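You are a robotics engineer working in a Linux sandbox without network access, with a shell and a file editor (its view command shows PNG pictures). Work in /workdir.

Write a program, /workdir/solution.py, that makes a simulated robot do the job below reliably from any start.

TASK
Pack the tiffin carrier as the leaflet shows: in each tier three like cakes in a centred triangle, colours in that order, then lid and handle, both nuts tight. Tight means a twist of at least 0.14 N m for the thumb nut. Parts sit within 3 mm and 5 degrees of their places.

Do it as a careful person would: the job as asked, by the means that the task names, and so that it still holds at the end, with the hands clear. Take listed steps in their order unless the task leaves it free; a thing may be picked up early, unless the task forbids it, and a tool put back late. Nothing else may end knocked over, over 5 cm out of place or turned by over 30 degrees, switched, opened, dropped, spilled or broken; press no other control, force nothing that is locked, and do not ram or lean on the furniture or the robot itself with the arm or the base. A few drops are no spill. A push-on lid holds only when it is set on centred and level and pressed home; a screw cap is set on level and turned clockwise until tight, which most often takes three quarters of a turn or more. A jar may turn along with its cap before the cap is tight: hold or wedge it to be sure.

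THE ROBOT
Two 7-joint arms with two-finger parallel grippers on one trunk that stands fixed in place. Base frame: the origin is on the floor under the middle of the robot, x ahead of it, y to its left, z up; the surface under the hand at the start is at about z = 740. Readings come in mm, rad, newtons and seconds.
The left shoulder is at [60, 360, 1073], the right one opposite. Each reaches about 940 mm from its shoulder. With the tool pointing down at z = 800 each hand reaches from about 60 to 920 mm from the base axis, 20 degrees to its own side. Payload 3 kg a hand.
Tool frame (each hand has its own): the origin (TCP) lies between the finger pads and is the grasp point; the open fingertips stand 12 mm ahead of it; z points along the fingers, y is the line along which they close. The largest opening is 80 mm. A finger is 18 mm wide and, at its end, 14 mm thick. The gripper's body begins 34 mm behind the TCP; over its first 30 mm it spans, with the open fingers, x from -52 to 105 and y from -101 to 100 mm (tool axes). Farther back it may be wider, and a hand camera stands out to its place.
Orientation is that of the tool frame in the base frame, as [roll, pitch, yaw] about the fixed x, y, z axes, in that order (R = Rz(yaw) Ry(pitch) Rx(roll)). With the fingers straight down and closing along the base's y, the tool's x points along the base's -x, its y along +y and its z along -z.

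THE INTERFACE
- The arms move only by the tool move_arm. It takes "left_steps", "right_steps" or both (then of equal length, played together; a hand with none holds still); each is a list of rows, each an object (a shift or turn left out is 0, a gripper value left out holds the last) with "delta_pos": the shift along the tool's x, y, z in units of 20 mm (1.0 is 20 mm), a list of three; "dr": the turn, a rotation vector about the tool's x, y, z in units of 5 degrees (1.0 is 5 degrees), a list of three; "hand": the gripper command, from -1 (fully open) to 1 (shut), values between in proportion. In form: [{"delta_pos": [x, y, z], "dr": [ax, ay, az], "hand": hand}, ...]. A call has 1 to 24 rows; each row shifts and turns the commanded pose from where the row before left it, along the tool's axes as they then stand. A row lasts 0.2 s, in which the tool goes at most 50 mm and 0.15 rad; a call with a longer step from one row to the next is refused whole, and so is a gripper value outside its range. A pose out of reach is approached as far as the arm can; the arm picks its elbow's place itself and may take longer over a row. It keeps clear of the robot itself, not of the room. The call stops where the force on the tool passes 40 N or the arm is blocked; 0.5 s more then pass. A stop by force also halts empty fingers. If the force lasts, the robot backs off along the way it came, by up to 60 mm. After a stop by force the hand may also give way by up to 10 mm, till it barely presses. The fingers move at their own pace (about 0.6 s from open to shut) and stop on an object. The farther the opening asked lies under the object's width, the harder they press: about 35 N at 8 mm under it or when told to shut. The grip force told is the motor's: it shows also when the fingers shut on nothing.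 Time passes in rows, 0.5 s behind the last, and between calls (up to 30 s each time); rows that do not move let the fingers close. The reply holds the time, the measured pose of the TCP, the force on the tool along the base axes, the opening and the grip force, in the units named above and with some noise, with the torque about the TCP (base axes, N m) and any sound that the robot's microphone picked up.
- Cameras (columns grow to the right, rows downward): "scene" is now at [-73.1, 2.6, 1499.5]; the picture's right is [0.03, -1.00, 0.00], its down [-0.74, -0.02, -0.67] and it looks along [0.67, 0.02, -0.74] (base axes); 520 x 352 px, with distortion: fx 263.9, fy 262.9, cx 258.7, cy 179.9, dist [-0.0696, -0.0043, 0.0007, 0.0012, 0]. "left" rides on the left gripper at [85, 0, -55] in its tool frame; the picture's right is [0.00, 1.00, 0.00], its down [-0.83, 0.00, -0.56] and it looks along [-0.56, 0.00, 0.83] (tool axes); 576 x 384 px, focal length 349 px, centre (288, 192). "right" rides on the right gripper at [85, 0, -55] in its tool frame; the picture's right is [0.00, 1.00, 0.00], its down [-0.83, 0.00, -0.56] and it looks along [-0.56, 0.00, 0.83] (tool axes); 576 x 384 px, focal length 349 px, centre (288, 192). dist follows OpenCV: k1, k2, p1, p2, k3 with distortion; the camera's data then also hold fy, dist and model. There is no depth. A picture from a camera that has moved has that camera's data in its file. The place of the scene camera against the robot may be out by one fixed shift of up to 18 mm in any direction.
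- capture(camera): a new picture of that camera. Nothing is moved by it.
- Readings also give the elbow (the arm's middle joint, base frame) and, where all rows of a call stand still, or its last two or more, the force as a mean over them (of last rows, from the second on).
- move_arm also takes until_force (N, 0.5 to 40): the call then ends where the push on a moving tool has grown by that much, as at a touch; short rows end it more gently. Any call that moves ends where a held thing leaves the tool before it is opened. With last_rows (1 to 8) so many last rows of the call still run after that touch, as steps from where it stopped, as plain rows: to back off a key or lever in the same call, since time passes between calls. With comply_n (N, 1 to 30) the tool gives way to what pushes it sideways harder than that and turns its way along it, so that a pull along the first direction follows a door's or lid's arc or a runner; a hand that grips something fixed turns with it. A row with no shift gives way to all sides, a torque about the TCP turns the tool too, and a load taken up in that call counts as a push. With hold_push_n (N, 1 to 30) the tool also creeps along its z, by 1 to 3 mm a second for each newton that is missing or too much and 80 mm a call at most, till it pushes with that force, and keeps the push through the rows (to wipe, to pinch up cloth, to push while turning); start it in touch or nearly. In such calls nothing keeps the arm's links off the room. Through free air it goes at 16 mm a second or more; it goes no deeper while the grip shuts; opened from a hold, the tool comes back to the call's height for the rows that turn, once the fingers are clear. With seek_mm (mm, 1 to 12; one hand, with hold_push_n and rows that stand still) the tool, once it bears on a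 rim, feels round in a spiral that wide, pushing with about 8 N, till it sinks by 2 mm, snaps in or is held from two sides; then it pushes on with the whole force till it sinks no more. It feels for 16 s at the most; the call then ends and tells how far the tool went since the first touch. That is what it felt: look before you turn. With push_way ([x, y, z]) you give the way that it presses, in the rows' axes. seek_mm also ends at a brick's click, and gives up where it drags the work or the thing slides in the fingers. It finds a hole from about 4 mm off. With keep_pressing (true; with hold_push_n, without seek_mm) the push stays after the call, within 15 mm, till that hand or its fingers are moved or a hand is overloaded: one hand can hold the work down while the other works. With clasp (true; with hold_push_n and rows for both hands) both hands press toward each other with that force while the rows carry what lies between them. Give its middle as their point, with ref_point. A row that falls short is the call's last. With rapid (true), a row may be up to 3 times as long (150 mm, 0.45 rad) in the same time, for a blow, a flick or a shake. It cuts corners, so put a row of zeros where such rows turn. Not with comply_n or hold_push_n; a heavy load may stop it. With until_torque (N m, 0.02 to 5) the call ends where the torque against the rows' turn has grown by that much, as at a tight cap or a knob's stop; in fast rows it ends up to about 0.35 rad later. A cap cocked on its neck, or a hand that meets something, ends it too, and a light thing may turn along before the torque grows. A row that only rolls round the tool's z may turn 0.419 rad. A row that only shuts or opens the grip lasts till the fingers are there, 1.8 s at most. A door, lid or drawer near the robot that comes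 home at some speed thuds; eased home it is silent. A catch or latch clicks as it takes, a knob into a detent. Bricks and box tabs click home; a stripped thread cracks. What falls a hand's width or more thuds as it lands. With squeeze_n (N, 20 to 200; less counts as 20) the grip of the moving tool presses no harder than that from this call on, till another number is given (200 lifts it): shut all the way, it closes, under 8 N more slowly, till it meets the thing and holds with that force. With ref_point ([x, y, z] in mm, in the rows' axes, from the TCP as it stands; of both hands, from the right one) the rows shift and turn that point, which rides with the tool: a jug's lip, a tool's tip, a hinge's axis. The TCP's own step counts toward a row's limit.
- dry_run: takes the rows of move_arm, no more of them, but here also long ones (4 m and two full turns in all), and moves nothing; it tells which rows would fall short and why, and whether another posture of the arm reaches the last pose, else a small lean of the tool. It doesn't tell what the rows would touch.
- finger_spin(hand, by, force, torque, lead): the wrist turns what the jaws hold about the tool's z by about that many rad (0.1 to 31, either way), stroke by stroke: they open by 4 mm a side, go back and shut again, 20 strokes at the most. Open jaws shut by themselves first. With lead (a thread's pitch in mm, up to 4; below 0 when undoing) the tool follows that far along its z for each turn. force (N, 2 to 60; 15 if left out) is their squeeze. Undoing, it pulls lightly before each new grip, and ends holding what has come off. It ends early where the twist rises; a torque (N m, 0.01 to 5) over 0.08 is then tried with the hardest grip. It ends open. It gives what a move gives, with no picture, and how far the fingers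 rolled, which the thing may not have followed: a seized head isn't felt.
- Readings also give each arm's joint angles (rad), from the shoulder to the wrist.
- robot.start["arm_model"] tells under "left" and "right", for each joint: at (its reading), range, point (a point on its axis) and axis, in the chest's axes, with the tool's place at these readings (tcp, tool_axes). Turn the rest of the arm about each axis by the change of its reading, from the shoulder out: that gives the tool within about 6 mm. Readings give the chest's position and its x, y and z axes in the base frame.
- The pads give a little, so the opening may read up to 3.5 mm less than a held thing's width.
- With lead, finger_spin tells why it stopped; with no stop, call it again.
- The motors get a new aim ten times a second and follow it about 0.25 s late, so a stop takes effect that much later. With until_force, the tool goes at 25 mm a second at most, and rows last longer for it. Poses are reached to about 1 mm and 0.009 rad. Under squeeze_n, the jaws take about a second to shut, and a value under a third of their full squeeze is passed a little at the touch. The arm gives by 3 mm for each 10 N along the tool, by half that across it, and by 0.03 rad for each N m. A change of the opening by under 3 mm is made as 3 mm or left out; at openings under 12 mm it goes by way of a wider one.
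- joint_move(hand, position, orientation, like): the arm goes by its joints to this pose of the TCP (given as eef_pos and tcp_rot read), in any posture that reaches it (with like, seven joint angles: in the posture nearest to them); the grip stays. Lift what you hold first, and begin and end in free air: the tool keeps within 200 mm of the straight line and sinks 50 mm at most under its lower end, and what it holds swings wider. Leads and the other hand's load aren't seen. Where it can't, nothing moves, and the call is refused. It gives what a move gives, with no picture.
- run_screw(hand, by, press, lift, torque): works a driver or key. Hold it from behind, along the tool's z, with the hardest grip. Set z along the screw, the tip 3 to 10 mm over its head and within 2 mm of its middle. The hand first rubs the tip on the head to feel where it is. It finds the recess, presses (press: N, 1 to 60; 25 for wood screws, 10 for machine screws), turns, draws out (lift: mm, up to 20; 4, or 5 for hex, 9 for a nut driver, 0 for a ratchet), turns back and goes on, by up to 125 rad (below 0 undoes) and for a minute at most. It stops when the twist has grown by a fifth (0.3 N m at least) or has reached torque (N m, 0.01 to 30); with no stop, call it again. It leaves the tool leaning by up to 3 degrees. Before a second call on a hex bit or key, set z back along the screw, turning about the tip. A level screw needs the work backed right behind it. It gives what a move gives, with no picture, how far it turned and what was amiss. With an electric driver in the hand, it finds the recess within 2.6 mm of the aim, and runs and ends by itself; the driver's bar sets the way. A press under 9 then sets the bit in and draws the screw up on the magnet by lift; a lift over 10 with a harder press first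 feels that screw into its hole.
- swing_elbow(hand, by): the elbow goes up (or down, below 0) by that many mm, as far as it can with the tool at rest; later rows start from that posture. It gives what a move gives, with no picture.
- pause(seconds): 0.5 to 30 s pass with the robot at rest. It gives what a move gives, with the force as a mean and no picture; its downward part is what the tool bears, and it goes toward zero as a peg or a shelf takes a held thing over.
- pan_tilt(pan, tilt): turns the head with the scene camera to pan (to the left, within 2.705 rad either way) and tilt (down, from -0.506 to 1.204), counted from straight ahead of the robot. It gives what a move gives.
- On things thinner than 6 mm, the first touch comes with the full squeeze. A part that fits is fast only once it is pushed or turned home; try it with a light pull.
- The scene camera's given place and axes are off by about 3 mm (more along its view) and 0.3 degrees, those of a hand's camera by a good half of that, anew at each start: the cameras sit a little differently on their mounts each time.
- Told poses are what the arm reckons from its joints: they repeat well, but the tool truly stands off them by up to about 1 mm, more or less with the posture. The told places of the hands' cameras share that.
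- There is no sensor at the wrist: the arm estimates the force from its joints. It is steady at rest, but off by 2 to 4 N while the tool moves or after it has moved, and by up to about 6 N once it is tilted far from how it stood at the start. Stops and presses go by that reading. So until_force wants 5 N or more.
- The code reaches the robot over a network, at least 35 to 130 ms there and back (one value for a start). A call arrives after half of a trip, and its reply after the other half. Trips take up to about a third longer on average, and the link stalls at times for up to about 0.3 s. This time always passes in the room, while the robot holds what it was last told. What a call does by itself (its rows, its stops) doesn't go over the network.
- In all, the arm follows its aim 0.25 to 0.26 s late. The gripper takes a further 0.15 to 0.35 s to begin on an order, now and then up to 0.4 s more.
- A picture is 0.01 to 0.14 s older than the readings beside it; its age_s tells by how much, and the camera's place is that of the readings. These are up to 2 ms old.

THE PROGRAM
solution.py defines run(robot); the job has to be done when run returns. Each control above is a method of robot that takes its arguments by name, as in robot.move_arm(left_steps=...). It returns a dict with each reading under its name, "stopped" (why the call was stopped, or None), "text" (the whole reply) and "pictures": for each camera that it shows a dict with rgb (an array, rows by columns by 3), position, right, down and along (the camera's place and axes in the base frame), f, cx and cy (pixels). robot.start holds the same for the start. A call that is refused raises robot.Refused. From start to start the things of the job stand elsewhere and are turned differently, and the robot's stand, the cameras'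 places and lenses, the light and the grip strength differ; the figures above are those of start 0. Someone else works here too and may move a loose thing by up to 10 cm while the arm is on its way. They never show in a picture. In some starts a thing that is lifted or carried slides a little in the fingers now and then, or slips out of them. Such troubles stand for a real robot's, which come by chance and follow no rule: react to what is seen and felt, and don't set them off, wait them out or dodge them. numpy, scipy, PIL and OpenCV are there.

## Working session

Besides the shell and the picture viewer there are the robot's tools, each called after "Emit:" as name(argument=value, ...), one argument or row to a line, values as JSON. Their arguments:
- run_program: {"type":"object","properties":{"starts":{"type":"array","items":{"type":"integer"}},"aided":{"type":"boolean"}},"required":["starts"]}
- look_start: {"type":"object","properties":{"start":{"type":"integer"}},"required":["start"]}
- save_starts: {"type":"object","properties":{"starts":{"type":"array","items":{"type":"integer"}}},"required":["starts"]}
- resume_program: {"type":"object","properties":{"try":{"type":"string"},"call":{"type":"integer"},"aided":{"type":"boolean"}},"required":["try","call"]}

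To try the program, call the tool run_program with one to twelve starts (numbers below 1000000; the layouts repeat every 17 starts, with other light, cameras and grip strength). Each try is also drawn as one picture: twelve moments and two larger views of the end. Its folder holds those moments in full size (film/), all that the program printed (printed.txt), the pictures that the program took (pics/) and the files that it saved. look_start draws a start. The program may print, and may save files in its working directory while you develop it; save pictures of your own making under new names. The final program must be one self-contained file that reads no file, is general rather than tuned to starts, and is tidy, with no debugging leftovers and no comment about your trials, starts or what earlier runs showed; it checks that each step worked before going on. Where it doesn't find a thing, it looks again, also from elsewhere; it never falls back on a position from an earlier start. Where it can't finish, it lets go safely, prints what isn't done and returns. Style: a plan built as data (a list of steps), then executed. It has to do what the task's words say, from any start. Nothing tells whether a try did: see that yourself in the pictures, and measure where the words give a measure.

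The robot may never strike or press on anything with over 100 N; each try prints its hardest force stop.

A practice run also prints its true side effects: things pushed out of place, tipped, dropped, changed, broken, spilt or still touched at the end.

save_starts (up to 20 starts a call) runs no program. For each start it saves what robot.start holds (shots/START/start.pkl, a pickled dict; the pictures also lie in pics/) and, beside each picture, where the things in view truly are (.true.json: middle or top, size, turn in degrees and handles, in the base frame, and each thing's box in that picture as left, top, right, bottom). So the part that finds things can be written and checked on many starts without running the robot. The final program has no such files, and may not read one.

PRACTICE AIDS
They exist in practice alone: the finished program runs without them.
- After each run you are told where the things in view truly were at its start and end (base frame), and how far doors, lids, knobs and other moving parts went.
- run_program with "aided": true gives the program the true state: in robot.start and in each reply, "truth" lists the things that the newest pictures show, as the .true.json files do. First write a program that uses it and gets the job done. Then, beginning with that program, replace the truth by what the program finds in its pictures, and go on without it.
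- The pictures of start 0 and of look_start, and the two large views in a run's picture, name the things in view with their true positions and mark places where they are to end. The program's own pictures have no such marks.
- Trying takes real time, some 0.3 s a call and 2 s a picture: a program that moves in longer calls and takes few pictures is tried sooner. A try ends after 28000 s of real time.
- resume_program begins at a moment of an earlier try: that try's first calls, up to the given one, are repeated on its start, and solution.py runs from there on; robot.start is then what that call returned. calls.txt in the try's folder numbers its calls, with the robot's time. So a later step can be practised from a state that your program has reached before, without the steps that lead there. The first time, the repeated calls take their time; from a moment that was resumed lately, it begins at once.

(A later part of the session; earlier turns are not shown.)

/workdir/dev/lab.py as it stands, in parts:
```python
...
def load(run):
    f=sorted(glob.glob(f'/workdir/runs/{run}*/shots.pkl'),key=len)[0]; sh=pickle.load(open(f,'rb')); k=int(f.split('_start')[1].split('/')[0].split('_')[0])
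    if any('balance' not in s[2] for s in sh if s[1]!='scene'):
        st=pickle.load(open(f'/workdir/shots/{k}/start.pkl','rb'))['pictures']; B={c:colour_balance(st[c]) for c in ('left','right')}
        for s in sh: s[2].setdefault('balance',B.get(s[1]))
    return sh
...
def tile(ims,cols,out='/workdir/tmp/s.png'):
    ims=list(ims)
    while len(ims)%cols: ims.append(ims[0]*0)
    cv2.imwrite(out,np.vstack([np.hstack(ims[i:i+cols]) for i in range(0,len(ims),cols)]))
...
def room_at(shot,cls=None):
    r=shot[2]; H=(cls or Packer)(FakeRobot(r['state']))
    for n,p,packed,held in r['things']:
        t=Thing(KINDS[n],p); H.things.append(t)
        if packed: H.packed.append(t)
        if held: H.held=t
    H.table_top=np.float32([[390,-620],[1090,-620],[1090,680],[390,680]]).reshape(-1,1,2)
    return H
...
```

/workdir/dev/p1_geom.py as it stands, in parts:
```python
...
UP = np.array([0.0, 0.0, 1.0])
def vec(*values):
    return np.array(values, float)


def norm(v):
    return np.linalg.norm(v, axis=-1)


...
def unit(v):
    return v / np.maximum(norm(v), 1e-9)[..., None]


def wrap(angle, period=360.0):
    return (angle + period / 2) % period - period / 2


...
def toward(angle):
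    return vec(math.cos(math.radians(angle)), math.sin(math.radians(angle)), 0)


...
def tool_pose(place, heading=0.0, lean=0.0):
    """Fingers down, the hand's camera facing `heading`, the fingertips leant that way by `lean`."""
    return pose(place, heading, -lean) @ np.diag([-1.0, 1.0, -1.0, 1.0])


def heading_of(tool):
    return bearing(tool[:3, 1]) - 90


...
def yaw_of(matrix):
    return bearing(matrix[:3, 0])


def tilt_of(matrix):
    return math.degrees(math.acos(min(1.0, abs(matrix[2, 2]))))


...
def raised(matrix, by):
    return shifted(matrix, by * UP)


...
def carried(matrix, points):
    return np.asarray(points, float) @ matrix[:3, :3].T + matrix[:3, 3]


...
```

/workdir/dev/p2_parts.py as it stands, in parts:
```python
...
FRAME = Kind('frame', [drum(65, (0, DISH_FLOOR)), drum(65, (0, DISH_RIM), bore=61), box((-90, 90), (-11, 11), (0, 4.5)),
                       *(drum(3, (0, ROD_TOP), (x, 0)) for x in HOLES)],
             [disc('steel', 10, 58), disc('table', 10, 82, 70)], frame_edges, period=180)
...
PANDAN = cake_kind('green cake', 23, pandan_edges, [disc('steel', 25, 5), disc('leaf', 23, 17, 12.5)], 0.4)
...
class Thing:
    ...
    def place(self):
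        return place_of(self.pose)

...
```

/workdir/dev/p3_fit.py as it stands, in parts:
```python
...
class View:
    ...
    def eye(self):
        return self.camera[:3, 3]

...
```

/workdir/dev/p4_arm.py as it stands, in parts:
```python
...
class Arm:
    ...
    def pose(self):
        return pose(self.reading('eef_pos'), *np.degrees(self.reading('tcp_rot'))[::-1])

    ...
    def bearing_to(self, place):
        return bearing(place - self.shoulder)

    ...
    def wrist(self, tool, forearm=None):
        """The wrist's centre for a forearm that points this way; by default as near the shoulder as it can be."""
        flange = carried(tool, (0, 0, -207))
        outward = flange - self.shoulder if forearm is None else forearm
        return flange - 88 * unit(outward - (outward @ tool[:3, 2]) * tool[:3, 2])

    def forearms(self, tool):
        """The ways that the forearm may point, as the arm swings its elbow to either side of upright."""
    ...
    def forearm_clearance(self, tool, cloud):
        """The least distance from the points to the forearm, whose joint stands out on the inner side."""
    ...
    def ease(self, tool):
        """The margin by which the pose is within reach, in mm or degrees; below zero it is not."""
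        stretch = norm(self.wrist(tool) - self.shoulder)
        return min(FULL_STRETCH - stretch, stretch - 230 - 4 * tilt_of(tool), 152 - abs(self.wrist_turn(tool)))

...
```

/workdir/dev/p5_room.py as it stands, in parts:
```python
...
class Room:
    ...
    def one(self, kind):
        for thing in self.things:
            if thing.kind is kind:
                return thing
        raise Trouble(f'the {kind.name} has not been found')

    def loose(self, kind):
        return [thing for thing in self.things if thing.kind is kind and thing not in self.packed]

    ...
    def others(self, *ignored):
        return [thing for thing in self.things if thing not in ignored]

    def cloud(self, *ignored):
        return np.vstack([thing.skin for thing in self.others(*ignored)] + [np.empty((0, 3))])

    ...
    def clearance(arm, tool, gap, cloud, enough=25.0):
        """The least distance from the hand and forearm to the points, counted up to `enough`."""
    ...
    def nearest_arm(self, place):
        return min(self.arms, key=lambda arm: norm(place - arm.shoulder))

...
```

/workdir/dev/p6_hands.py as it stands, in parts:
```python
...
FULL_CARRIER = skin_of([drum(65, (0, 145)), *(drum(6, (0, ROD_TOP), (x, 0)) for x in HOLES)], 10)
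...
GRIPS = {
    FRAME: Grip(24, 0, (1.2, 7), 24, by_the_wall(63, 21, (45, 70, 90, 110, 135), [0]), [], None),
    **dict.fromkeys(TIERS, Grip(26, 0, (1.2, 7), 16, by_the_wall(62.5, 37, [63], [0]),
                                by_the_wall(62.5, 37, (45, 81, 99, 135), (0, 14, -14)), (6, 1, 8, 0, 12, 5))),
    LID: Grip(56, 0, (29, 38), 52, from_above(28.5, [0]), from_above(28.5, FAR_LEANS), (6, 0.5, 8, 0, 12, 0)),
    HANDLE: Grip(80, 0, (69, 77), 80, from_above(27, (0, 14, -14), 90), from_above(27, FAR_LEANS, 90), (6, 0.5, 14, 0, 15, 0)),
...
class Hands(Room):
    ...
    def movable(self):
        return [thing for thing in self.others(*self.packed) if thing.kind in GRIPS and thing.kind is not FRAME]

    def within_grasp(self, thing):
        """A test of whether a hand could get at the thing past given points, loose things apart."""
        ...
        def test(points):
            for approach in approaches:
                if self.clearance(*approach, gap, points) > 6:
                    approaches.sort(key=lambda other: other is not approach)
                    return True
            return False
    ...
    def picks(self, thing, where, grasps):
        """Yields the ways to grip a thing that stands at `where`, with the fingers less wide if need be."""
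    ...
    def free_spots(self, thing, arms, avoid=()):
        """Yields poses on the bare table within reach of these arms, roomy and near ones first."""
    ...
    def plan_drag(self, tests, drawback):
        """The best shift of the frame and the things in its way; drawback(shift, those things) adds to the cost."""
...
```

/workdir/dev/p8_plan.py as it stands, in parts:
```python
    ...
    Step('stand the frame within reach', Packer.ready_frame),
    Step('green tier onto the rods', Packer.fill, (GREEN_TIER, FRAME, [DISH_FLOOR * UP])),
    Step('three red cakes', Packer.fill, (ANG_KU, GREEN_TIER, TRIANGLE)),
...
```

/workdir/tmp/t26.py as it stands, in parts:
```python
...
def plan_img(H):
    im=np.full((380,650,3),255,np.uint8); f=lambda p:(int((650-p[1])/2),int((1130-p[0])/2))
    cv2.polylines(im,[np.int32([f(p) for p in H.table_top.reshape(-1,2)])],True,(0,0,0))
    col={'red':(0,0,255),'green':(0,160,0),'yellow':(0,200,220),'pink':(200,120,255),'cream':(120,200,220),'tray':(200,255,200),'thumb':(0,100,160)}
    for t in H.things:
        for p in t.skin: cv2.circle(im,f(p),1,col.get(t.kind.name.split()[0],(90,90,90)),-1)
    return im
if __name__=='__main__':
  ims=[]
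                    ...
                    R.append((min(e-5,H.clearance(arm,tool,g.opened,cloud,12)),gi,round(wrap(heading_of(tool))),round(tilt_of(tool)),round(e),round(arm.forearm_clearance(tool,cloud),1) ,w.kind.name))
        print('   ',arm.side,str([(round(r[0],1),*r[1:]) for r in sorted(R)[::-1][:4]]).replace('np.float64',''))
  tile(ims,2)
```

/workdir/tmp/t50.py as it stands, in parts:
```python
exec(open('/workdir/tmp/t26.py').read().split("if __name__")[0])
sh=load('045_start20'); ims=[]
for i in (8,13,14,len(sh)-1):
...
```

View /workdir/tmp/s.png

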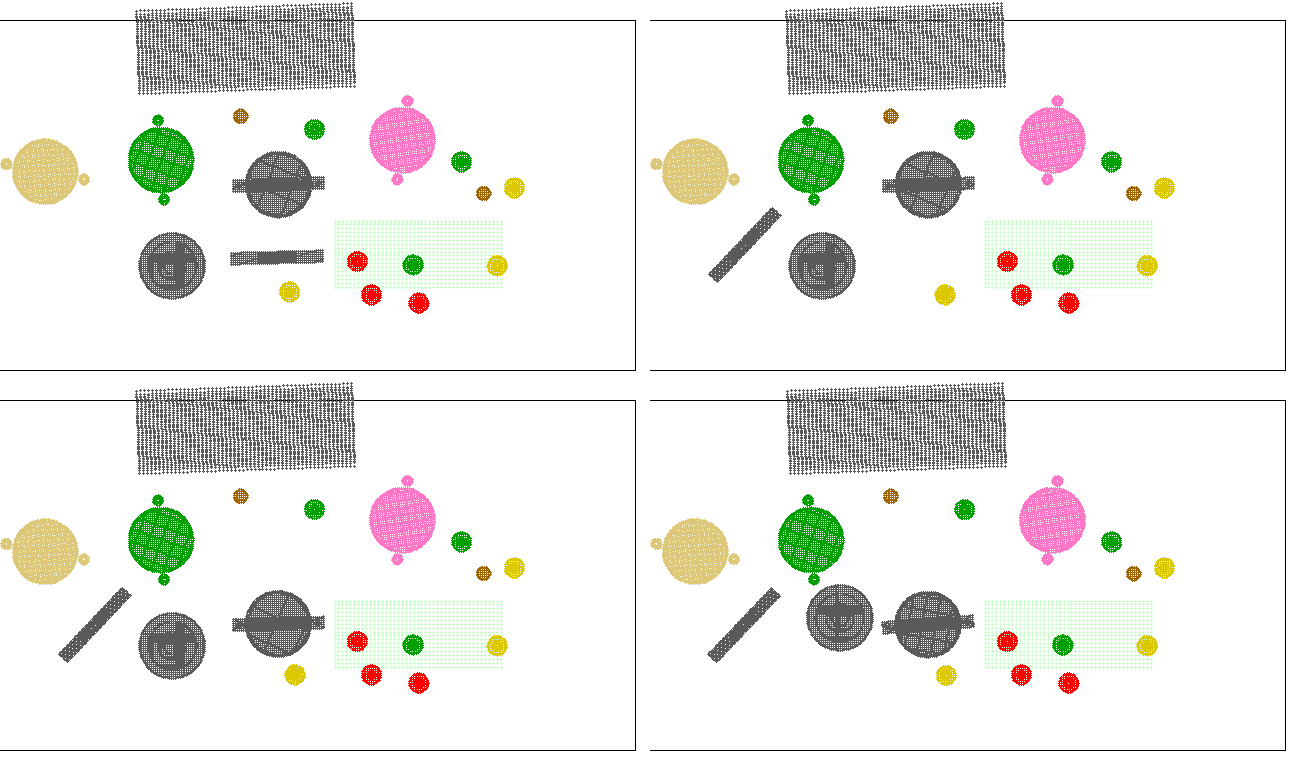

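```bash
cd /workdir && cat > tmp/t51.py <<'EOF'
exec(open('/workdir/tmp/t26.py').read().split("if __name__")[0])
sh=load('045_start20')
def why(H,name):
    t=H.loose(KINDS[name])[0]; g=GRIPS[t.kind]; cloud=H.cloud(t)
    print(name,'spots',[len(list(H.free_spots(t,a))) for a in ([H.nearest_arm(t.place)],H.arms)], 'picks',len(list(H.picks(t,t.pose,g.fine+g.rough))))
    for arm in H.arms:
        R=[]
        for gi,grasp in enumerate(g.fine+g.rough):
            for turn in range(0,360,t.kind.period or 10):
                tool=t.pose@pose(yaw=turn)@grasp; e=min(arm.ease(tool),arm.ease(raised(tool,60)))
                if e>-15:
                    w=min(H.others(t),key=lambda o:H.clearance(arm,tool,g.opened,o.skin,12))
                    R.append((min(e-5,H.clearance(arm,tool,g.opened,cloud,12)),gi,round(wrap(heading_of(tool))),round(tilt_of(tool)),round(e),round(arm.forearm_clearance(tool,cloud),1) ,w.kind.name))
        print('   ',arm.side,str([(round(r[0],1),*r[1:]) for r in sorted(R)[::-1][:4]]).replace('np.float64',''))
for i,name in ((15,'green tier'),(51,'lid')):
    H=room_at(sh[i]); why(H,name)
    tests={t:H.within_grasp(t) for t in H.movable()}; frame=H.one(FRAME)
    carrier=carried(frame.pose,FULL_CARRIER)
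    print([(t.kind.name,t.place[:2].round().tolist(),f(carrier),f(frame.skin),f(carrier[:0])) for t,f in tests.items() if not f(carrier)])
    def hemmed_in(shift, moved):
        carrier = carried(frame.pose, FULL_CARRIER) + shift
        return [thing for thing, test in tests.items() if thing not in moved and not test(carrier) and test(carrier[:0])]
    d=H.plan_drag(tests, lambda *way: 250 * len(hemmed_in(*way))); print(d.cost,d.move,[t.kind.name for t in d.blockers],[t.kind.name for t in hemmed_in(d.move,d.blockers)])
EOF
python3 tmp/t51.py
```

```text
green tier spots [56, 4] picks 22
    left [((12.0), 24, -131, 14, 58, (105.1), 'tray'), ((12.0), 23, -131, 0, 66, (59.0), 'tray'), ((12.0), 21, -41, 14, 37, (102.9), 'tray'), ((12.0), 19, -167, 14, 28, (53.9), 'tray')]
    right []
[('thumb nut', [897.0, 168.0], False, True, True), ('green cake', [871.0, 21.0], False, False, True)]
270.0 [-150.    0.    0.] ['yellow cake'] []
lid spots [28, 7] picks 6
    left [((12.0), 5, 60, 35, 39, (81.6), 'tray'), ((12.0), 5, 10, 35, 63, (43.5), 'tray'), ((12.0), 5, 0, 35, 58, (34.1), 'tray'), ((12.0), 4, 70, 24, 29, (51.2), 'tray')]
    right [((-4.9), 6, -180, 46, 0, (62.0), 'frame'), ((-7.0), 2, 50, 24, -2, (20.1), 'frame'), ((-7.3), 2, 40, 24, -2, (21.3), 'frame'), ((-8.6), 2, 60, 24, -4, (18.7), 'frame')]
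[('thumb nut', [897.0, 168.0], False, True, True), ('green cake', [871.0, 21.0], False, False, True)]
270.0 [-150.    0.    0.] ['yellow cake'] []
```

```bash
cd /workdir && cat runs/045_start21/printed.txt | tail; cut -c1-200 runs/045_start21/notes.txt | head -60; grep -n "leant\|blocked\|force" runs/045_start21/log.txt | cut -c1-330 | head -20
```

```text
stand the frame within reach: the left arm stopped short: stopped in row 2 (left hand): the arm was blocked (forearm on something outside); the commanded pose is now the measured one
stand the frame within reach: the left arm stopped short: stopped in row 3 (left hand): the arm was blocked (forearm on something outside); the commanded pose is now the measured one
stand the frame within reach: the left arm stopped short: the left forearm leant on something, up to 14 N
three green cakes: no arm can pack the green cake
three green cakes: no arm can pack the green cake
three green cakes: no arm can pack the green cake
three green cakes: no arm can pack the green cake
three green cakes: no arm can pack the green cake
Not done: three green cakes, cream tier onto the rods, three yellow cakes, lid, handle, first thumb nut, second thumb nut
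[9] 63s l under gap 79.9 grip 0.0 Fz -0.5 handle [569.77  39.36 740.4 ] yaw 99.4 in hand [-0.27  0.74 76.8 ] tilt 0.0 sup 0.98/581
        handle [568.28  38.1  740.65] yaw 99.3 in hand [ 1.4  -0.27 76.55] tilt 0.1 sup 1.00/236
[9] 69s l taken gap 74.0 grip 35.8 Fz 0.2 handle [568.9   38.63 740.  ] yaw 99.4 in hand [ 0.57 -0.   27.2 ] tilt 0.1 sup 0.98/581
        4.49
[11] 105s r under gap 24.3 grip 0.0 Fz 2.8 frame [675.47  -5.38 740.5 ] yaw 90.1 in hand [ -0.25 -62.96  71.2 ] tilt 0.0 sup 0.92/1293
        frame [675.32  -7.09 740.68] yaw 90.3 in hand [  1.46 -62.8   71.03] tilt 0.0 sup 0.99/150
[11] 110s r taken gap 4.1 grip 36.2 Fz 2.5 frame [675.35  -6.35 740.  ] yaw 90.3 in hand [  0.04 -62.68  20.9 ] tilt 0.0 sup 0.92/1293
        0.93
[14] 143s l under gap 25.9 grip 0.0 Fz -0.2 green tier [721.79 199.66 741.31] yaw 96.0 in hand [ 0.58 61.58 87.92] tilt 0.0 sup 0.99/998
        green tier [723.24 198.16 741.26] yaw 96.0 in hand [ 0.33 63.64 87.98] tilt 0.1 sup 0.95/274
[14] 148s l taken gap 2.7 grip 35.8 Fz -0.2 green tier [722.65 198.83 740.  ] yaw 95.9 in hand [ 0.64 62.01 36.68] tilt 0.2 sup 0.99/998
        5.01
TROUBLE 180.1 the left arm stopped short: stopped in row 2 (left hand): the arm was blocked (forearm on something outside); the commanded pose is now the measured one
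TROUBLE 251.2 the left arm stopped short: stopped in row 3 (left hand): the arm was blocked (forearm on something outside); the commanded pose is now the measured one
TROUBLE 255.5 the left arm stopped short: the left forearm leant on something, up to 14 N
[34] 333s l under gap 52.0 grip 0.1 Fz -1.2 red cake [503.7   65.59 740.22] yaw 0.0 in hand [ 0.4   0.46 69.48] tilt 0.0 sup 1.00/144
        red cake [504.39  63.34 741.34] yaw -0.0 in hand [ 1.09  2.7  68.36] tilt 0.0 sup 1.00/72
[34] 342s l taken gap 33.1 grip 1.4 Fz -0.8 red cake [503.85  64.42 740.  ] yaw -0.0 in hand [-0.15 -0.09 18.6 ] tilt 0.0 sup 1.00/144
        3.97
[36] 378s r under gap 23.6 grip 0.0 Fz 3.1 frame [595.84  44.5  740.66] yaw 126.1 in hand [ -0.04 -63.07  70.58] tilt 0.1 sup 0.92/1004
        frame [595.92  42.88 740.71] yaw 126.3 in hand [  1.31 -62.19  70.52] tilt 0.0 sup 0.98/148
[36] 384s r taken gap 4.1 grip 35.7 Fz 2.5 frame [595.86  43.58 740.  ] yaw 126.2 in hand [ -0.45 -63.89  21.3 ] tilt 0.0 sup 0.92/1004
        4.06
[47] 448s l fill gap 79.9 grip 0.2 Fz -0.7 green tier
        []
        0
[49] 465s l carrier gap 79.9 grip 0.0 Fz 0.1 frame [551.45 -14.49 740.87] yaw -52.8  tilt 0.1 sup 0.97/1052
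[51] 477s l under gap 25.9 grip 0.1 Fz 0.4 green tier [800.77 240.07 741.09] yaw 96.4 in hand [ 0.24 62.12 87.01] tilt 0.0 sup 0.99/1062
        green tier [800.19 239.68 741.05] yaw 96.4 in hand [-0.33 61.72 87.05] tilt 0.1 sup 0.98/260
[51] 482s l taken gap 2.5 grip 35.9 Fz -0.8 green tier [800.45 239.9  740.  ] yaw 96.4 in hand [-0.14 62.78 37.  ] tilt 0.1 sup 0.99/1062
        12.06
[52] 489s l sight gap 2.5 grip 35.7 Fz -1.0 green tier [550.57 -14.44 938.7 ] yaw 127.3 in hand [-0.14 62.78 37.  ] tilt 0.2 sup 0.99/1062
        green tier [550.53 -16.07 935.94] yaw 126.7 in hand [-1.73 62.43 39.76] tilt 1.2 sup 0.34/77
        green tier [550.48 -14.88 939.83] yaw 127.7 in hand [-0.55 62.61 35.87] tilt 0.3 sup 0.92/203
[52] 489s l carrier gap 2.5 grip 35.7 Fz -1.0 frame [551.41 -14.35 740.72] yaw -52.8  tilt 0.1 sup 0.96/128
[52] 491s l aligned gap 2.5 grip 36.1 Fz -3.1 [-0.22 -0.19  0.05 -0.08  0.29 -0.04]
[53] 494s l sight gap 2.5 grip 36.0 Fz -2.7 green tier [551.63 -14.31 879.99] yaw 127.2 in hand [-0.55 62.61 35.87] tilt 0.0 sup 0.99/1062
        green tier [551.7  -14.57 880.74] yaw 127.2 in hand [-0.82 62.64 35.11] tilt 0.4 sup 0.93/205
        green tier [551.66 -14.39 880.5 ] yaw 127.2 in hand [-0.64 62.63 35.36] tilt 0.2 sup 0.93/206
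[53] 494s l engaged gap 2.5 grip 36.0 Fz -2.7 False
        green tier [551.7  -14.57 880.74] yaw 127.2 in hand [-0.82 62.64 35.11] tilt 0.4 sup 0.99/1062
[53] 503s l seated gap 2.5 grip 35.6 Fz -0.4 [0.13 0.16 9.18]
[55] 515s l carrier gap 79.9 grip 0.0 Fz 0.1 frame [551.26 -14.56 740.87] yaw -52.8  tilt 0.1 sup 0.92/445
        green tier [551.91 -13.87 749.01] yaw -52.9  tilt 0.2 sup 0.98/736
[55] 515s l fill gap 79.9 grip 0.0 Fz 0.1 green tier
        [[-0.2, 0.9, 8.1]]
        0
[55] 515s l fill gap 79.9 grip 0.0 Fz 0.1 red cake
        []
        0
[57] 530s l under gap 52.0 grip 0.1 Fz -0.8 red cake [682.39 320.   739.61] yaw -0.0 in hand [-8.02 -0.12 69.43] tilt 0.0 sup 1.00/144
        red cake [682.47 318.66 739.46] yaw 0.0 in hand [-8.95 -1.09 69.46] tilt 0.0 sup 1.00/72
[57] 543s l taken gap 32.6 grip 1.9 Fz -1.0 red cake [682.38 319.28 740.  ] yaw 0.0 in hand [-2.15 -0.03 19.99] tilt 0.0 sup 1.00/144
        20.96
[58] 550s l sight gap 32.6 grip 1.4 Fz -0.3 red cake [528.3   -4.11 939.2 ] yaw 17.1 in hand [-2.15  0.   19.99] tilt 0.5 sup 1.00/144
        red cake [528.3   -4.11 940.44] yaw 17.1 in hand [-1.99 -0.01 18.76] tilt 0.5 sup 0.72/39
        red cake [528.45  -4.17 940.31] yaw 17.1 in hand [-2.16 -0.   18.86] tilt 0.5 sup 0.72/39
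[58] 550s l carrier gap 32.6 grip 1.4 Fz -0.3 frame [551.2  -14.79 740.99] yaw -52.8  tilt 0.1 sup 0.92/197
        green tier [551.68 -13.99 748.7 ] yaw -52.9  tilt 0.2 sup 0.94/354
[59] 554s l sight gap 32.6 grip 1.3 Fz 0.6 red cake [527.32  -3.16 808.24] yaw 17.0 in hand [-1.99 -0.01 18.76] tilt 0.1 sup 1.00/144
18:[9] 67.4 l move_arm n11  {'until_force': 8} -> [569.3  38.6 767.2] h 9.5 t 0.5 F [-0.3 -0.1  0.1] M [0.02 0.01 0.05] gap 79.9 grip 0.1  <left joints allow a turn about the tool's z of: [5.061, -1.92]>
24:[9] 80.4 l move_arm n5  {'until_force': 10} -> [760.9 439.7 776.3] h 9.5 t 0.6 F [ 1.6  0.9 -1.9] M [-0.07  0.24  0.11] gap 74.0 grip 36.2  <left joints allow a turn about the tool's z of: [4.014, -2.443]>
30:[9] 87.5 l move_arm n12  {'until_force': 6} -> [760.9 440.1 767. ] h 9.8 t 0.4 F [ 0.4  2.1 -0.5] M [-0.2  -0.09  0.02] gap 74.0 grip 36.2 stopped in row 9 (left hand): the force on the tool changed by as much as was asked; the commanded pose now li <left joints allow a turn about the tool's z of: [4.189, -2.443]>
39:[11] 109.0 r move_arm n11  {'until_force': 8} -> [612.7  -6.5 760.9] h -269.4 t 0.4 F [1.1 1.  2.3] M [-0.12  0.27 -0.04] gap 24.3 grip 0.0  <right joints allow a turn about the tool's z of: [3.491, -3.142]>
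55:[14] 147.3 l move_arm n11  {'until_force': 8} -> [674.3 237.7 776.7] h -129.0 t 0.4 F [-0.6 -0.1 -0.5] M [-0.01  0.02  0.02] gap 25.9 grip 0.1  <left joints allow a turn about the tool's z of: [2.094, -4.712]>
61:[14] 155.3 l move_arm n5  {'until_force': 10} -> [751.9 279.1 785. ] h -128.9 t 0.0 F [-1.7 -0.4 -2. ] M [ 0.23 -0.13  0.06] gap 2.5 grip 35.8  <left joints allow a turn about the tool's z of: [1.92, -4.538]>
63:[14] 158.6 l move_arm n12  {'until_force': 6} -> [751.7 278.5 776.7] h -129.2 t 0.2 F [-1.7  0.9 -0.1] M [-0.03 -0.27  0.03] gap 2.7 grip 35.6 stopped in row 9 (left hand): the force on the tool changed by as much as was asked; the commanded pose now li <left joints allow a turn about the tool's z of: [1.92, -4.538]>
71:[15] 180.1 l move_arm n4   -> [833.7  19.7 909.6] h -210.3 t 46.4 F [-2.4  2.1 -1.5] M [-0.06 -0.3   0.11] gap 79.9 grip 0.1 stopped in row 2 (left hand): the arm was blocked (forearm on something outside); the commanded pose is now th <left joints allow a turn about the tool's z of: [1.047, -6.283]> <the left forearm leant o
94:[24] 251.2 l move_arm n4   -> [833.9  18.7 881.8] h -209.6 t 46.3 F [-0.9  3.2 -2.4] M [-0.13 -0.16  0.02] gap 79.9 grip 0.1 stopped in row 3 (left hand): the arm was blocked (forearm on something outside); the commanded pose is now th <left joints allow a turn about the tool's z of: [1.047, -6.283]> <the left forearm leant o
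95:[24] 255.5 l move_arm n18   -> [635.5 277.2 999.6] h -102.7 t 55.0 F [-0.6  1.3 -0.8] M [ 0.02  0.02 -0.06] gap 79.9 grip 0.1  <left joints allow a turn about the tool's z of: [2.967, -3.84]> <the left forearm leant on something, up to 14 N: > <stops so far: 2>
119:[34] 337.5 l move_arm n11  {'until_force': 8} -> [504.1  64.5 758.4] h -179.9 t 0.2 F [-0.3 -0.1 -1. ] M [0.15 0.01 0.07] gap 52.0 grip 0.1  <left joints allow a turn about the tool's z of: [1.745, -5.411]> <stops so far: 2>
143:[36] 382.9 r move_arm n11  {'until_force': 8} -> [544.8   6.3 761.2] h -233.8 t 0.2 F [1.1 0.9 2.3] M [-0.05  0.25 -0.14] gap 23.6 grip 0.1  <right joints allow a turn about the tool's z of: [4.189, -2.618]> <stops so far: 2>
176:[51] 480.9 l move_arm n11  {'until_force': 8} -> [741.5 261.8 776.7] h -110.3 t 0.1 F [-0.8  0.6 -0.4] M [0.06 0.02 0.11] gap 25.9 grip 0.0  <left joints allow a turn about the tool's z of: [1.222, -4.363]> <stops so far: 2>
182:[52] 493.5 l move_arm n8  {'until_force': 8} -> [489.7 -24.8 915.5] h -79.8 t 0.4 F [ 2.2  0.8 -2.7] M [0.02 0.31 0.23] gap 2.5 grip 36.0  <left joints allow a turn about the tool's z of: [2.269, -3.491]> <stops so far: 2>
183:[53] 497.0 l move_arm n13  {'until_force': 10} -> [489.6 -24.7 850.3] h -79.9 t 0.2 F [ 0.8 -0.5 -2.2] M [0.11 0.28 0.14] gap 2.5 grip 36.2  <left joints allow a turn about the tool's z of: [2.269, -3.491]> <stops so far: 2>
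184:[53] 500.2 l move_arm n13  {'until_force': 10} -> [489.8 -25.6 790.6] h -79.9 t 0.1 F [ 1.1  0.7 -2.2] M [0.04 0.34 0.07] gap 2.5 grip 35.7  <left joints allow a turn about the tool's z of: [2.094, -3.491]> <stops so far: 2>
186:[53] 503.4 l move_arm n12  {'until_force': 6} -> [489.6 -24.7 784.6] h -79.9 t 0.4 F [ 1.4  2.1 -0.4] M [-0.31  0.28  0.02] gap 2.5 grip 35.6 stopped in row 8 (left hand): the force on the tool changed by as much as was asked; the commanded pose now li <left joints allow a turn about the tool's z of: [3.665, -3.491]> <stops 
197:[57] 534.0 l move_arm n11  {'until_force': 8} -> [682.6 319.2 760. ] h -40.3 t 6.8 F [-0.5  0.9 -0.8] M [-0.11 -0.12  0.01] gap 52.0 grip 0.1  <left joints allow a turn about the tool's z of: [2.443, -3.316]> <stops so far: 2>
231:[65] 602.9 r move_arm n11  {'until_force': 8} -> [ 604.8 -283.9  765.5] h 30.2 t 0.2 F [1.2 1.5 3. ] M [-0.06  0.22 -0.07] gap 51.7 grip 0.1  <right joints allow a turn about the tool's z of: [3.142, -4.014]> <stops so far: 2>
254:[71] 652.9 r move_arm n11  {'until_force': 8} -> [ 513.6 -456.1  762. ] h 60.1 t 0.1 F [0.9 2.1 1.3] M [-0.11  0.03  0.09] gap 52.0 grip 0.1  <right joints allow a turn about the tool's z of: [4.189, -3.142]> <stops so far: 2>
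```

```bash
cd /workdir && cut -c1-150 runs/045_start21/log.txt | sed -n '40,48p;64,73p;88,97p'; cat > tmp/t52.py <<'EOF'
exec(open('/workdir/tmp/t26.py').read().split("if __name__")[0])
sh=load('045_start21'); ims=[]
for i in (8,15,24,33):
    H=room_at(sh[i]); ims.append(plan_img(H)); f=H.one(FRAME); print(i,f.place,yaw_of(f.pose),[ (t['centre'],t['yaw']) for t in sh[i][2]['truth'] if 'frame' in t['name']])
tile(ims,2)
H=room_at(sh[15]); arm=H.arms[0]; cake=min(H.loose(PANDAN),key=lambda t:norm(t.place[:2]-(833,16)))
for z in (910,880,810,760):
    tool=tool_pose((833.7,19.7,z),-210.3,-46); print(z,arm.wrist(tool),arm.forearm_clearance(tool,H.cloud(cake)),arm.ease(tool),[arm.wrist(tool,a) for a in arm.forearms(tool)])
EOF
python3 tmp/t52.py; grep -n "" runs/045_start21/calls.txt | sed -n '84,92p' | cut -c1-200
```

```text
[11] 110.3 r move_arm n2 [0.0]  -> [612.7  -6.7 761. ] h -269.8 t 0.4 F [1.1 1.3 2.5] M [-0.08  0.29 -0.19] gap 4.1 grip 36.2  <right joints allow a t
[11] 111.3 r move_arm n2   -> [612.2  -7.1 762.6] h -269.7 t 0.4 F [ 0.2  1.5 -2.2] M [-0.21  0.35 -0.17] gap 4.1 grip 35.6  <right joints allow a tur
[11] 113.6 r move_arm n9   -> [553.5   8.7 764.9] h -269.6 t 0.3 F [ 0.8 -0.9 -1.2] M [ 0.34  0.1  -0.11] gap 4.1 grip 36.1  <right joints allow a tur
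[11] 114.6 r move_arm n2   -> [552.3   8.7 761.5] h -269.6 t 0.4 F [-0.6 -0.6 -0.8] M [ 0.19 -0.11 -0.19] gap 4.1 grip 35.7  <right joints allow a tur
[11] 115.9 r move_arm n2 [24.0]  -> [552.3   8.7 761.5] h 89.9 t 0.4 F [ 0.1 -0.5  2.7] M [ 0.2  -0.18  0.04] gap 24.1 grip 0.1  <right joints allow a
[11] 117.5 r move_arm n5   -> [552.3   8.9 805.7] h 89.9 t 0.4 F [1.7 0.9 2. ] M [-0.02  0.33 -0.35] gap 24.1 grip 0.2  <right joints allow a turn abo
[11] 118.5 r move_arm n2   -> [552.4   9.1 808.7] h 89.9 t 0.4 F [1.1 2.6 1.2] M [-0.14  0.1  -0.24] gap 24.1 grip 0.1  <right joints allow a turn abo
[11] 122.5 r move_arm n17   -> [624.1   9.2 960.2] h 4.0 t 25.9 F [1.  0.  4.2] M [ 0.11 -0.13 -0.3 ] gap 24.1 grip 0.1  <right joints allow a turn ab
[11] 124.3 r move_arm n2 [80.0]  -> [624.1   9.2 960.2] h 4.0 t 25.9 F [1.  0.  4.2] M [ 0.12 -0.13 -0.3 ] gap 79.9 grip 0.0  <right joints allow a tu
[14] 159.8 l move_arm n2 [16.0]  -> [751.9 278.5 776.7] h -129.2 t 0.2 F [-1.7  0.5  0.8] M [ 0.01 -0.31  0.07] gap 15.7 grip 0.0  <left joints allow 
[14] 161.3 l move_arm n5   -> [751.6 278.4 821.3] h -129.2 t 0.2 F [1.  1.4 0.1] M [-0.09  0.18  0.14] gap 15.7 grip 0.0  <left joints allow a turn ab
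[14] 166.4 l move_arm n18   -> [788.2  25.5 865.6] h -8.5 t 5.7 F [ 1.7  0.3 -0.5] M [-0.02  0.17  0.02] gap 15.7 grip 0.1  <left joints allow a turn 
[14] 168.4 l move_arm n2 [80.0]  -> [788.3  25.2 865.7] h -8.5 t 5.8 F [ 1.1  0.  -0.8] M [-0.04  0.06  0.05] gap 79.9 grip 0.1  <left joints allow a 
[15] 171.1 l move_arm n3   -> [788.9  25.3 918. ] h -8.5 t 5.8 F [-2.   1.7 -0.4] M [-0.16 -0.13  0.06] gap 79.9 grip 0.1  <left joints allow a turn a
[15] 175.2 l move_arm n18   -> [810.   21.9 918.6] h -114.9 t 28.6 F [-0.3  2.2 -0.5] M [-0.06 -0.08  0.04] gap 79.9 grip 0.0  <left joints allow a tu
[15] 179.2 l move_arm n17   -> [829.9  19.8 919.1] h -209.8 t 46.0 F [-2.7  0.5 -0.1] M [ 0.03 -0.31  0.18] gap 79.9 grip 0.1  <left joints allow a tu
[15] 180.1 l move_arm n4   -> [833.7  19.7 909.6] h -210.3 t 46.4 F [-2.4  2.1 -1.5] M [-0.06 -0.3   0.11] gap 79.9 grip 0.1 stopped in row 2 (left ha
[15] 182.9 l move_arm n11   -> [726.5 159.4 965.1] h -152.7 t 58.0 F [-1.7  2.2 -3.1] M [ 0.11 -0.35 -0.12] gap 79.9 grip 0.1  <left joints allow a tu
[15] 186.0 l move_arm n12   -> [ 619.7  296.4 1021.1] h -93.6 t 53.3 F [-1.9  2.9 -0.5] M [-0.02  0.08 -0.18] gap 79.9 grip 0.1  <left joints allow a 
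[23] 233.6 r move_arm n12   -> [ 448.3 -520.  1108.5] h -0.5 t 0.2 F [-0.1 -0.2  1.8] M [ 0.08  0.13 -0.24] gap 79.9 grip 0.0  <right joints allow a t
[23] 238.2 l move_arm n18   -> [784.5  22.7 868. ] h -9.0 t 5.9 F [-1.   0.2  0.4] M [ 0.12 -0.05  0.1 ] gap 79.9 grip 0.1  <left joints allow a turn 
[23] 239.2 l move_arm n2   -> [787.9  25.2 866.3] h -8.9 t 5.9 F [-0.7 -0.2 -1.1] M [ 0.15 -0.02  0.15] gap 79.9 grip 0.1  <left joints allow a turn a
[24] 242.0 l move_arm n3   -> [787.4  25.6 918.5] h -9.0 t 6.0 F [ 0.5  0.5 -0.2] M [0.06 0.08 0.05] gap 79.9 grip 0.0  <left joints allow a turn abou
[24] 246.2 l move_arm n18   -> [810.9  22.8 918.2] h -114.8 t 28.5 F [-1.1  2.2 -0.6] M [-0.09 -0.17  0.03] gap 79.9 grip 0.0  <left joints allow a tu
[24] 250.2 l move_arm n17   -> [831.3  20.7 917.6] h -209.8 t 46.1 F [-3.2  1.2 -1.4] M [ 0.15 -0.3   0.26] gap 79.9 grip 0.1  <left joints allow a tu
[24] 251.2 l move_arm n4   -> [833.9  18.7 881.8] h -209.6 t 46.3 F [-0.9  3.2 -2.4] M [-0.13 -0.16  0.02] gap 79.9 grip 0.1 stopped in row 3 (left ha
[24] 255.5 l move_arm n18   -> [635.5 277.2 999.6] h -102.7 t 55.0 F [-0.6  1.3 -0.8] M [ 0.02  0.02 -0.06] gap 79.9 grip 0.1  <left joints allow a tu
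[24] 257.7 l move_arm n8   -> [ 585.9  343.7 1030. ] h -72.4 t 51.5 F [-1.4  2.9 -2.6] M [ 0.13 -0.01  0.  ] gap 79.9 grip 0.0  <left joints allow a t
[24] 260.1 l move_arm n9   -> [ 533.2  409.9 1059.4] h -37.0 t 37.5 F [ 0.4  1.6 -0.6] M [-0.08  0.16  0.  ] gap 79.9 grip 0.0  <left joints allow a t
8 [676.03  -5.01 740.1 ] 90.44496295455288 [([676.0, -6.0, 830.0], -89.0)]
15 [614.78  10.81 740.74] 90.94592656653091 [([615.0, 10.0, 830.0], -89.0)]
24 [616.25  10.23 739.98] 90.71969312724428 [([616.0, 9.0, 830.0], -89.0)]
33 [596.54  45.47 740.18] 126.27743739517504 [([596.0, 44.0, 830.0], -54.0)]
910 [644.45 109.62 991.81] 29.665818481792208 10.441552533165662 [array([ 721.41,  176.59, 1025.63]), array([ 659.96,   19.31, 1052.86]), array([ 652.95,   24.68, 1043.78])]
880 [644.14 108.84 961.93] 32.93534300922588 10.441552533165662 [array([ 727.71,  176.81, 1001.14]), array([ 682.03,   12.86, 1045.95]), array([ 655.94,   22.11, 1017.8 ])]
810 [643.31 106.71 892.31] 26.99881677288743 10.441552533165662 [array([739.87, 174.95, 942.99]), array([ 715.5 ,   21.52, 1001.36]), array([662.25,  18.01, 955.58])]
760 [642.62 104.83 842.67] 10.047893971904635 10.441552533165662 [array([745.28, 172.98, 898.86]), array([723.11,  26.12, 955.76]), array([665.23,  16.57, 909.  ])]
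84:84 171.1 s move_arm
85:85 175.2 s move_arm
86:86 179.2 s move_arm
87:87 180.1 s move_arm
88:88 182.9 s move_arm
89:89 186.0 s move_arm
90:90 189.6 s move_arm
91:91 191.9 s move_arm
92:92 192.9 s move_arm
```

View /workdir/tmp/s.png

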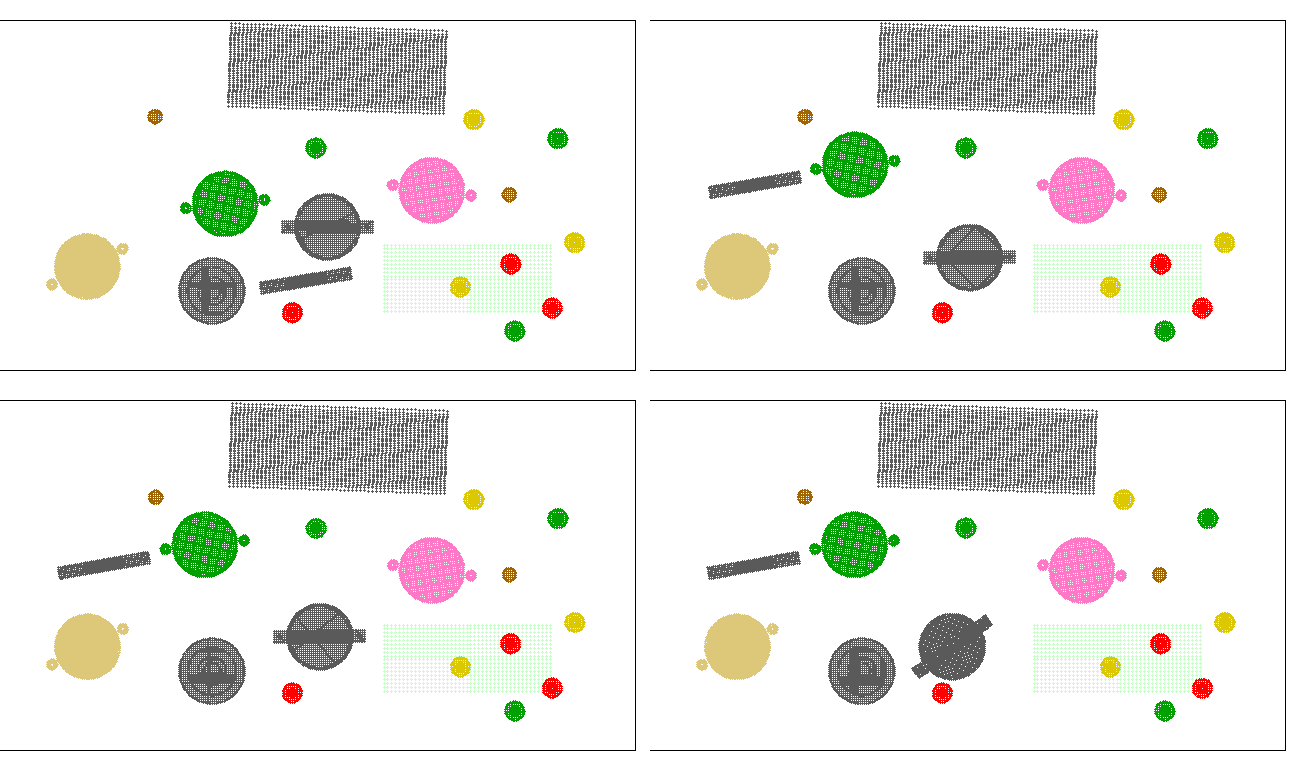

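```bash
cd /workdir && grep -l "arm_model" tmp/*.py; cat > tmp/t53.py <<'EOF'
exec(open('/workdir/dev/lab.py').read())
rows=[]
for f in sorted(glob.glob('/workdir/runs/0[234]*/shots.pkl')):
    try: sh=pickle.load(open(f,'rb'))
    except Exception as e: continue
    for tag,c,r in sh:
        if c in('left','right') and 'state' in r and c+'_joint angles' in r['state']:
            s=r['state']; rows.append((c,s[c+'_eef_pos'],s[c+'_tcp_rot'],s[c+'_joint angles'],s[c+'_elbow'],f[14:25]))
    del sh
pickle.dump(rows,open('/workdir/tmp/joints.pkl','wb')); print(len(rows))
st=pickle.load(open('/workdir/shots/0/start.pkl','rb')); print(st['arm_model']['left'])
EOF
python3 tmp/t53.py
```

```text
2263
{'at': [0.04555, -0.35046, 0.0473, 2.49565, 0.01937, 0.99641, 0.07976], 'range': [[-2.86234, 2.86234], [-1.72788, 1.72788], [-2.86234, 2.86234], [0.10472, 3.03687], [-2.86234, 2.86234], [-0.57596, 3.12414], [-3.64774, 2.07694]], 'point': [[60.0, 360.0, 0.0], [60.0, 360.0, 0.0], [-48.4, 364.9, 296.8], [28.8, 357.5, 325.1], [394.6, 326.7, 185.6], [394.6, 326.7, 185.6], [482.3, 319.8, 78.5]], 'axis': [[0.0, 0.0, -1.0], [0.0456, 0.999, 0.0], [0.3429, -0.0156, -0.9392], [0.09, 0.9958, 0.0163], [-0.8367, 0.0667, 0.5437], [0.0795, 0.9968, 0.0], [0.0003, 0.0, 1.0]], 'slides': [False, False, False, False, False, False, False], 'tcp': [482.3, 319.8, -21.5], 'tool_axes': [[-1.0, -0.0003, 0.0003], [-0.0003, 1.0, 0.0], [-0.0003, 0.0, -1.0]]}
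```

```bash
cd /workdir && cat > tmp/t54.py <<'EOF'
exec(open('/workdir/dev/lab.py').read())
rows=pickle.load(open('/workdir/tmp/joints.pkl','rb')); st=pickle.load(open('/workdir/shots/0/start.pkl','rb'))
def fk(side,q):
    m=st['arm_model'][side]; T=np.eye(4); out=[]
    for k in range(7):
        p=vec(*m['point'][k]); a=unit(vec(*m['axis'][k])); out.append((carried(T,p)+(0,0,1073),T[:3,:3]@a))
        R=np.eye(4); R[:3,:3]=Rotation.from_rotvec(a*(q[k]-m['at'][k])).as_matrix(); R[:3,3]=p-R[:3,:3]@p; T=T@R
    return out
H=room_at(load('045_start20')[8]); R=[]
if __name__=='__main__':
  for c,p,rot,q,elb,name in rows:
    arm=H.arms[c=='right']; tool=pose(p,*np.degrees(rot)[::-1]); J=fk(c,q); W,along=J[4][0],-J[4][1]
    out=toward(arm.bearing_to(vec(*p))); lean=math.degrees(math.asin(tool[:3,2]@out)); side=math.degrees(math.asin(tool[:3,2]@np.cross(UP,out)))*arm.sign
    w0=arm.wrist(tool); o=unit(w0-arm.shoulder); up=unit(UP-o[2]*o); sw=math.degrees(math.atan2(-along@np.cross(o,up),-along@up))*arm.sign
    R.append((lean,side,norm(w0-arm.shoulder),sw,math.degrees(q[4])*arm.sign,math.degrees(q[5]),norm(W-w0),(W-w0)[2],p[2],math.degrees(math.asin(along[2]))))
  R=np.array(R); print('lean side stretch swing q5 q6 |dW| dWz z dip'); k=np.argsort(-R[:,0]); print(R[k[:12]].round()); 
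  sel=R[R[:,0]>15]; print(len(sel)); print(sel[np.argsort(-sel[:,6])[:25]].round())
  for lo,hi in((-40,-15),(-15,-5),(-5,5),(5,15),(15,25),(25,32),(32,60)):
    s=R[(R[:,0]>=lo)&(R[:,0]<hi)]; print(lo,hi,len(s),'swing',np.percentile(s[:,3],[0,5,50,95,100]).round(),'dW',np.percentile(s[:,6],[50,95,100]).round(),'q6',np.percentile(s[:,5],[0,50]).round())
EOF
python3 tmp/t54.py
```

```text
lean side stretch swing q5 q6 |dW| dWz z dip
[[  45.   -8.  693.  148.   55.   11.   49.   -3.  809.   33.]
 [  41.   16.  692.   -7.  -68.   24.   47.   27.  813.  -34.]
 [  35.   -4.  680.  -33.  -58.   23.   44.    2.  808.  -33.]
 [  24.   -2.  690.   68.   87.   53.   38.    6.  814.  -16.]
 [  21.  -10.  694.  -19.  -11.   35.    7.   -2.  812.  -33.]
 [  21.  -10.  694.   -9.    5.   35.    2.    0.  812.  -34.]
 [  15.   -0.  492.  174.   14.   28.   16.    0.  948.   47.]
 [  15.   -0.  393.   -1.   -2.   20.    2.   -0.  944.  -54.]
 [  15.   -0.  464.  177.    7.   25.    7.   -0.  945.   50.]
 [  15.   -0.  339.    0.    2.   19.    2.    0.  947.  -56.]
 [  15.   -0.  518.  177.    7.   29.    7.   -0.  946.   46.]
 [  15.   -0.  358. -180.   -3.   19.    3.   -0.  946.   55.]]
29
[[  15.   -0.  374.   79.   90.   77.   76.    9.  945.   -4.]
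 [  45.   -8.  693.  148.   55.   11.   49.   -3.  809.   33.]
 [  41.   16.  692.   -7.  -68.   24.   47.   27.  813.  -34.]
 [  35.   -4.  680.  -33.  -58.   23.   44.    2.  808.  -33.]
 [  24.   -2.  690.   68.   87.   53.   38.    6.  814.  -16.]
 [  15.   -0.  492.  174.   14.   28.   16.    0.  948.   47.]
 [  15.   -0.  499.  175.   12.   28.   13.    0.  944.   47.]
 [  15.   -0.  492.  175.   11.   28.   12.    1.  944.   47.]
 [  15.    0.  488.  176.   10.   27.   11.    0.  946.   48.]
 [  15.   -0.  490.  176.   10.   28.   11.    1.  946.   47.]
 [  15.    0.  488.  176.   10.   27.   11.   -0.  946.   48.]
 [  15.   -0.  440.   -2.   -7.   23.    7.   -0.  943.  -52.]
 [  15.   -0.  464.  177.    7.   25.    7.   -0.  945.   50.]
 [  21.  -10.  694.  -19.  -11.   35.    7.   -2.  812.  -33.]
 [  15.   -0.  518.  177.    7.   29.    7.   -0.  946.   46.]
 [  15.    0.  431.  178.    5.   23.    6.    0.  945.   52.]
 [  15.    0.  438.   -1.   -5.   23.    6.    0.  946.  -51.]
 [  15.   -0.  460.  178.    5.   25.    5.    0.  945.   50.]
 [  15.    0.  439.   -1.   -5.   24.    5.    0.  946.  -51.]
 [  15.   -0.  358. -180.   -3.   19.    3.   -0.  946.   55.]
 [  15.   -0.  425.   -1.   -2.   23.    3.   -0.  944.  -52.]
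 [  15.    0.  381.   -0.   -3.   20.    3.    0.  945.  -55.]
 [  15.   -0.  399.   -1.   -2.   21.    3.   -0.  946.  -54.]
 [  21.  -10.  694.   -9.    5.   35.    2.    0.  812.  -34.]
 [  15.   -0.  472.   -1.   -3.   26.    2.    0.  945.  -49.]]
-40 -15 608 swing [-180. -171.   -2.  178.  180.] dW [10. 50. 78.] q6 [56. 86.]
-15 -5 667 swing [-180. -177.  115.  179.  180.] dW [10. 38. 61.] q6 [24. 84.]
-5 5 875 swing [-180.  -39.   -5.  173.  180.] dW [24. 48. 67.] q6 [13. 63.]
5 15 84 swing [-180.  -21.  107.  178.  180.] dW [15. 32. 63.] q6 [10. 47.]
15 25 26 swing [-180.  -17.    0.  178.  178.] dW [ 6. 33. 76.] q6 [19. 25.]Traceback (most recent call last):
  File "/workdir/tmp/t54.py", line 19, in <module>
    s=R[(R[:,0]>=lo)&(R[:,0]<hi)]; print(lo,hi,len(s),'swing',np.percentile(s[:,3],[0,5,50,95,100]).round(),'dW',np.percentile(s[:,6],[50,95,100]).round(),'q6',np.percentile(s[:,5],[0,50]).round())
                                                              ~~~~~~~~~~~~~^^^^^^^^^^^^^^^^^^^^^^^^
    return _quantile_unchecked(
        a, q, axis, out, overwrite_input, method, keepdims, weights)
    return _ureduce(a,
                    func=_quantile_ureduce_func,
    ...<5 lines>...
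                    overwrite_input=overwrite_input,
                    method=method)
    r = func(a, **kwargs)
    result = _quantile(arr,
                       quantiles=q,
    ...<2 lines>...
                       out=out,
                       weights=wgt)
    slices_having_nans = np.isnan(arr[-1, ...])
                                  ~~~^^^^^^^^^
IndexError: index -1 is out of bounds for axis 0 with size 0
```

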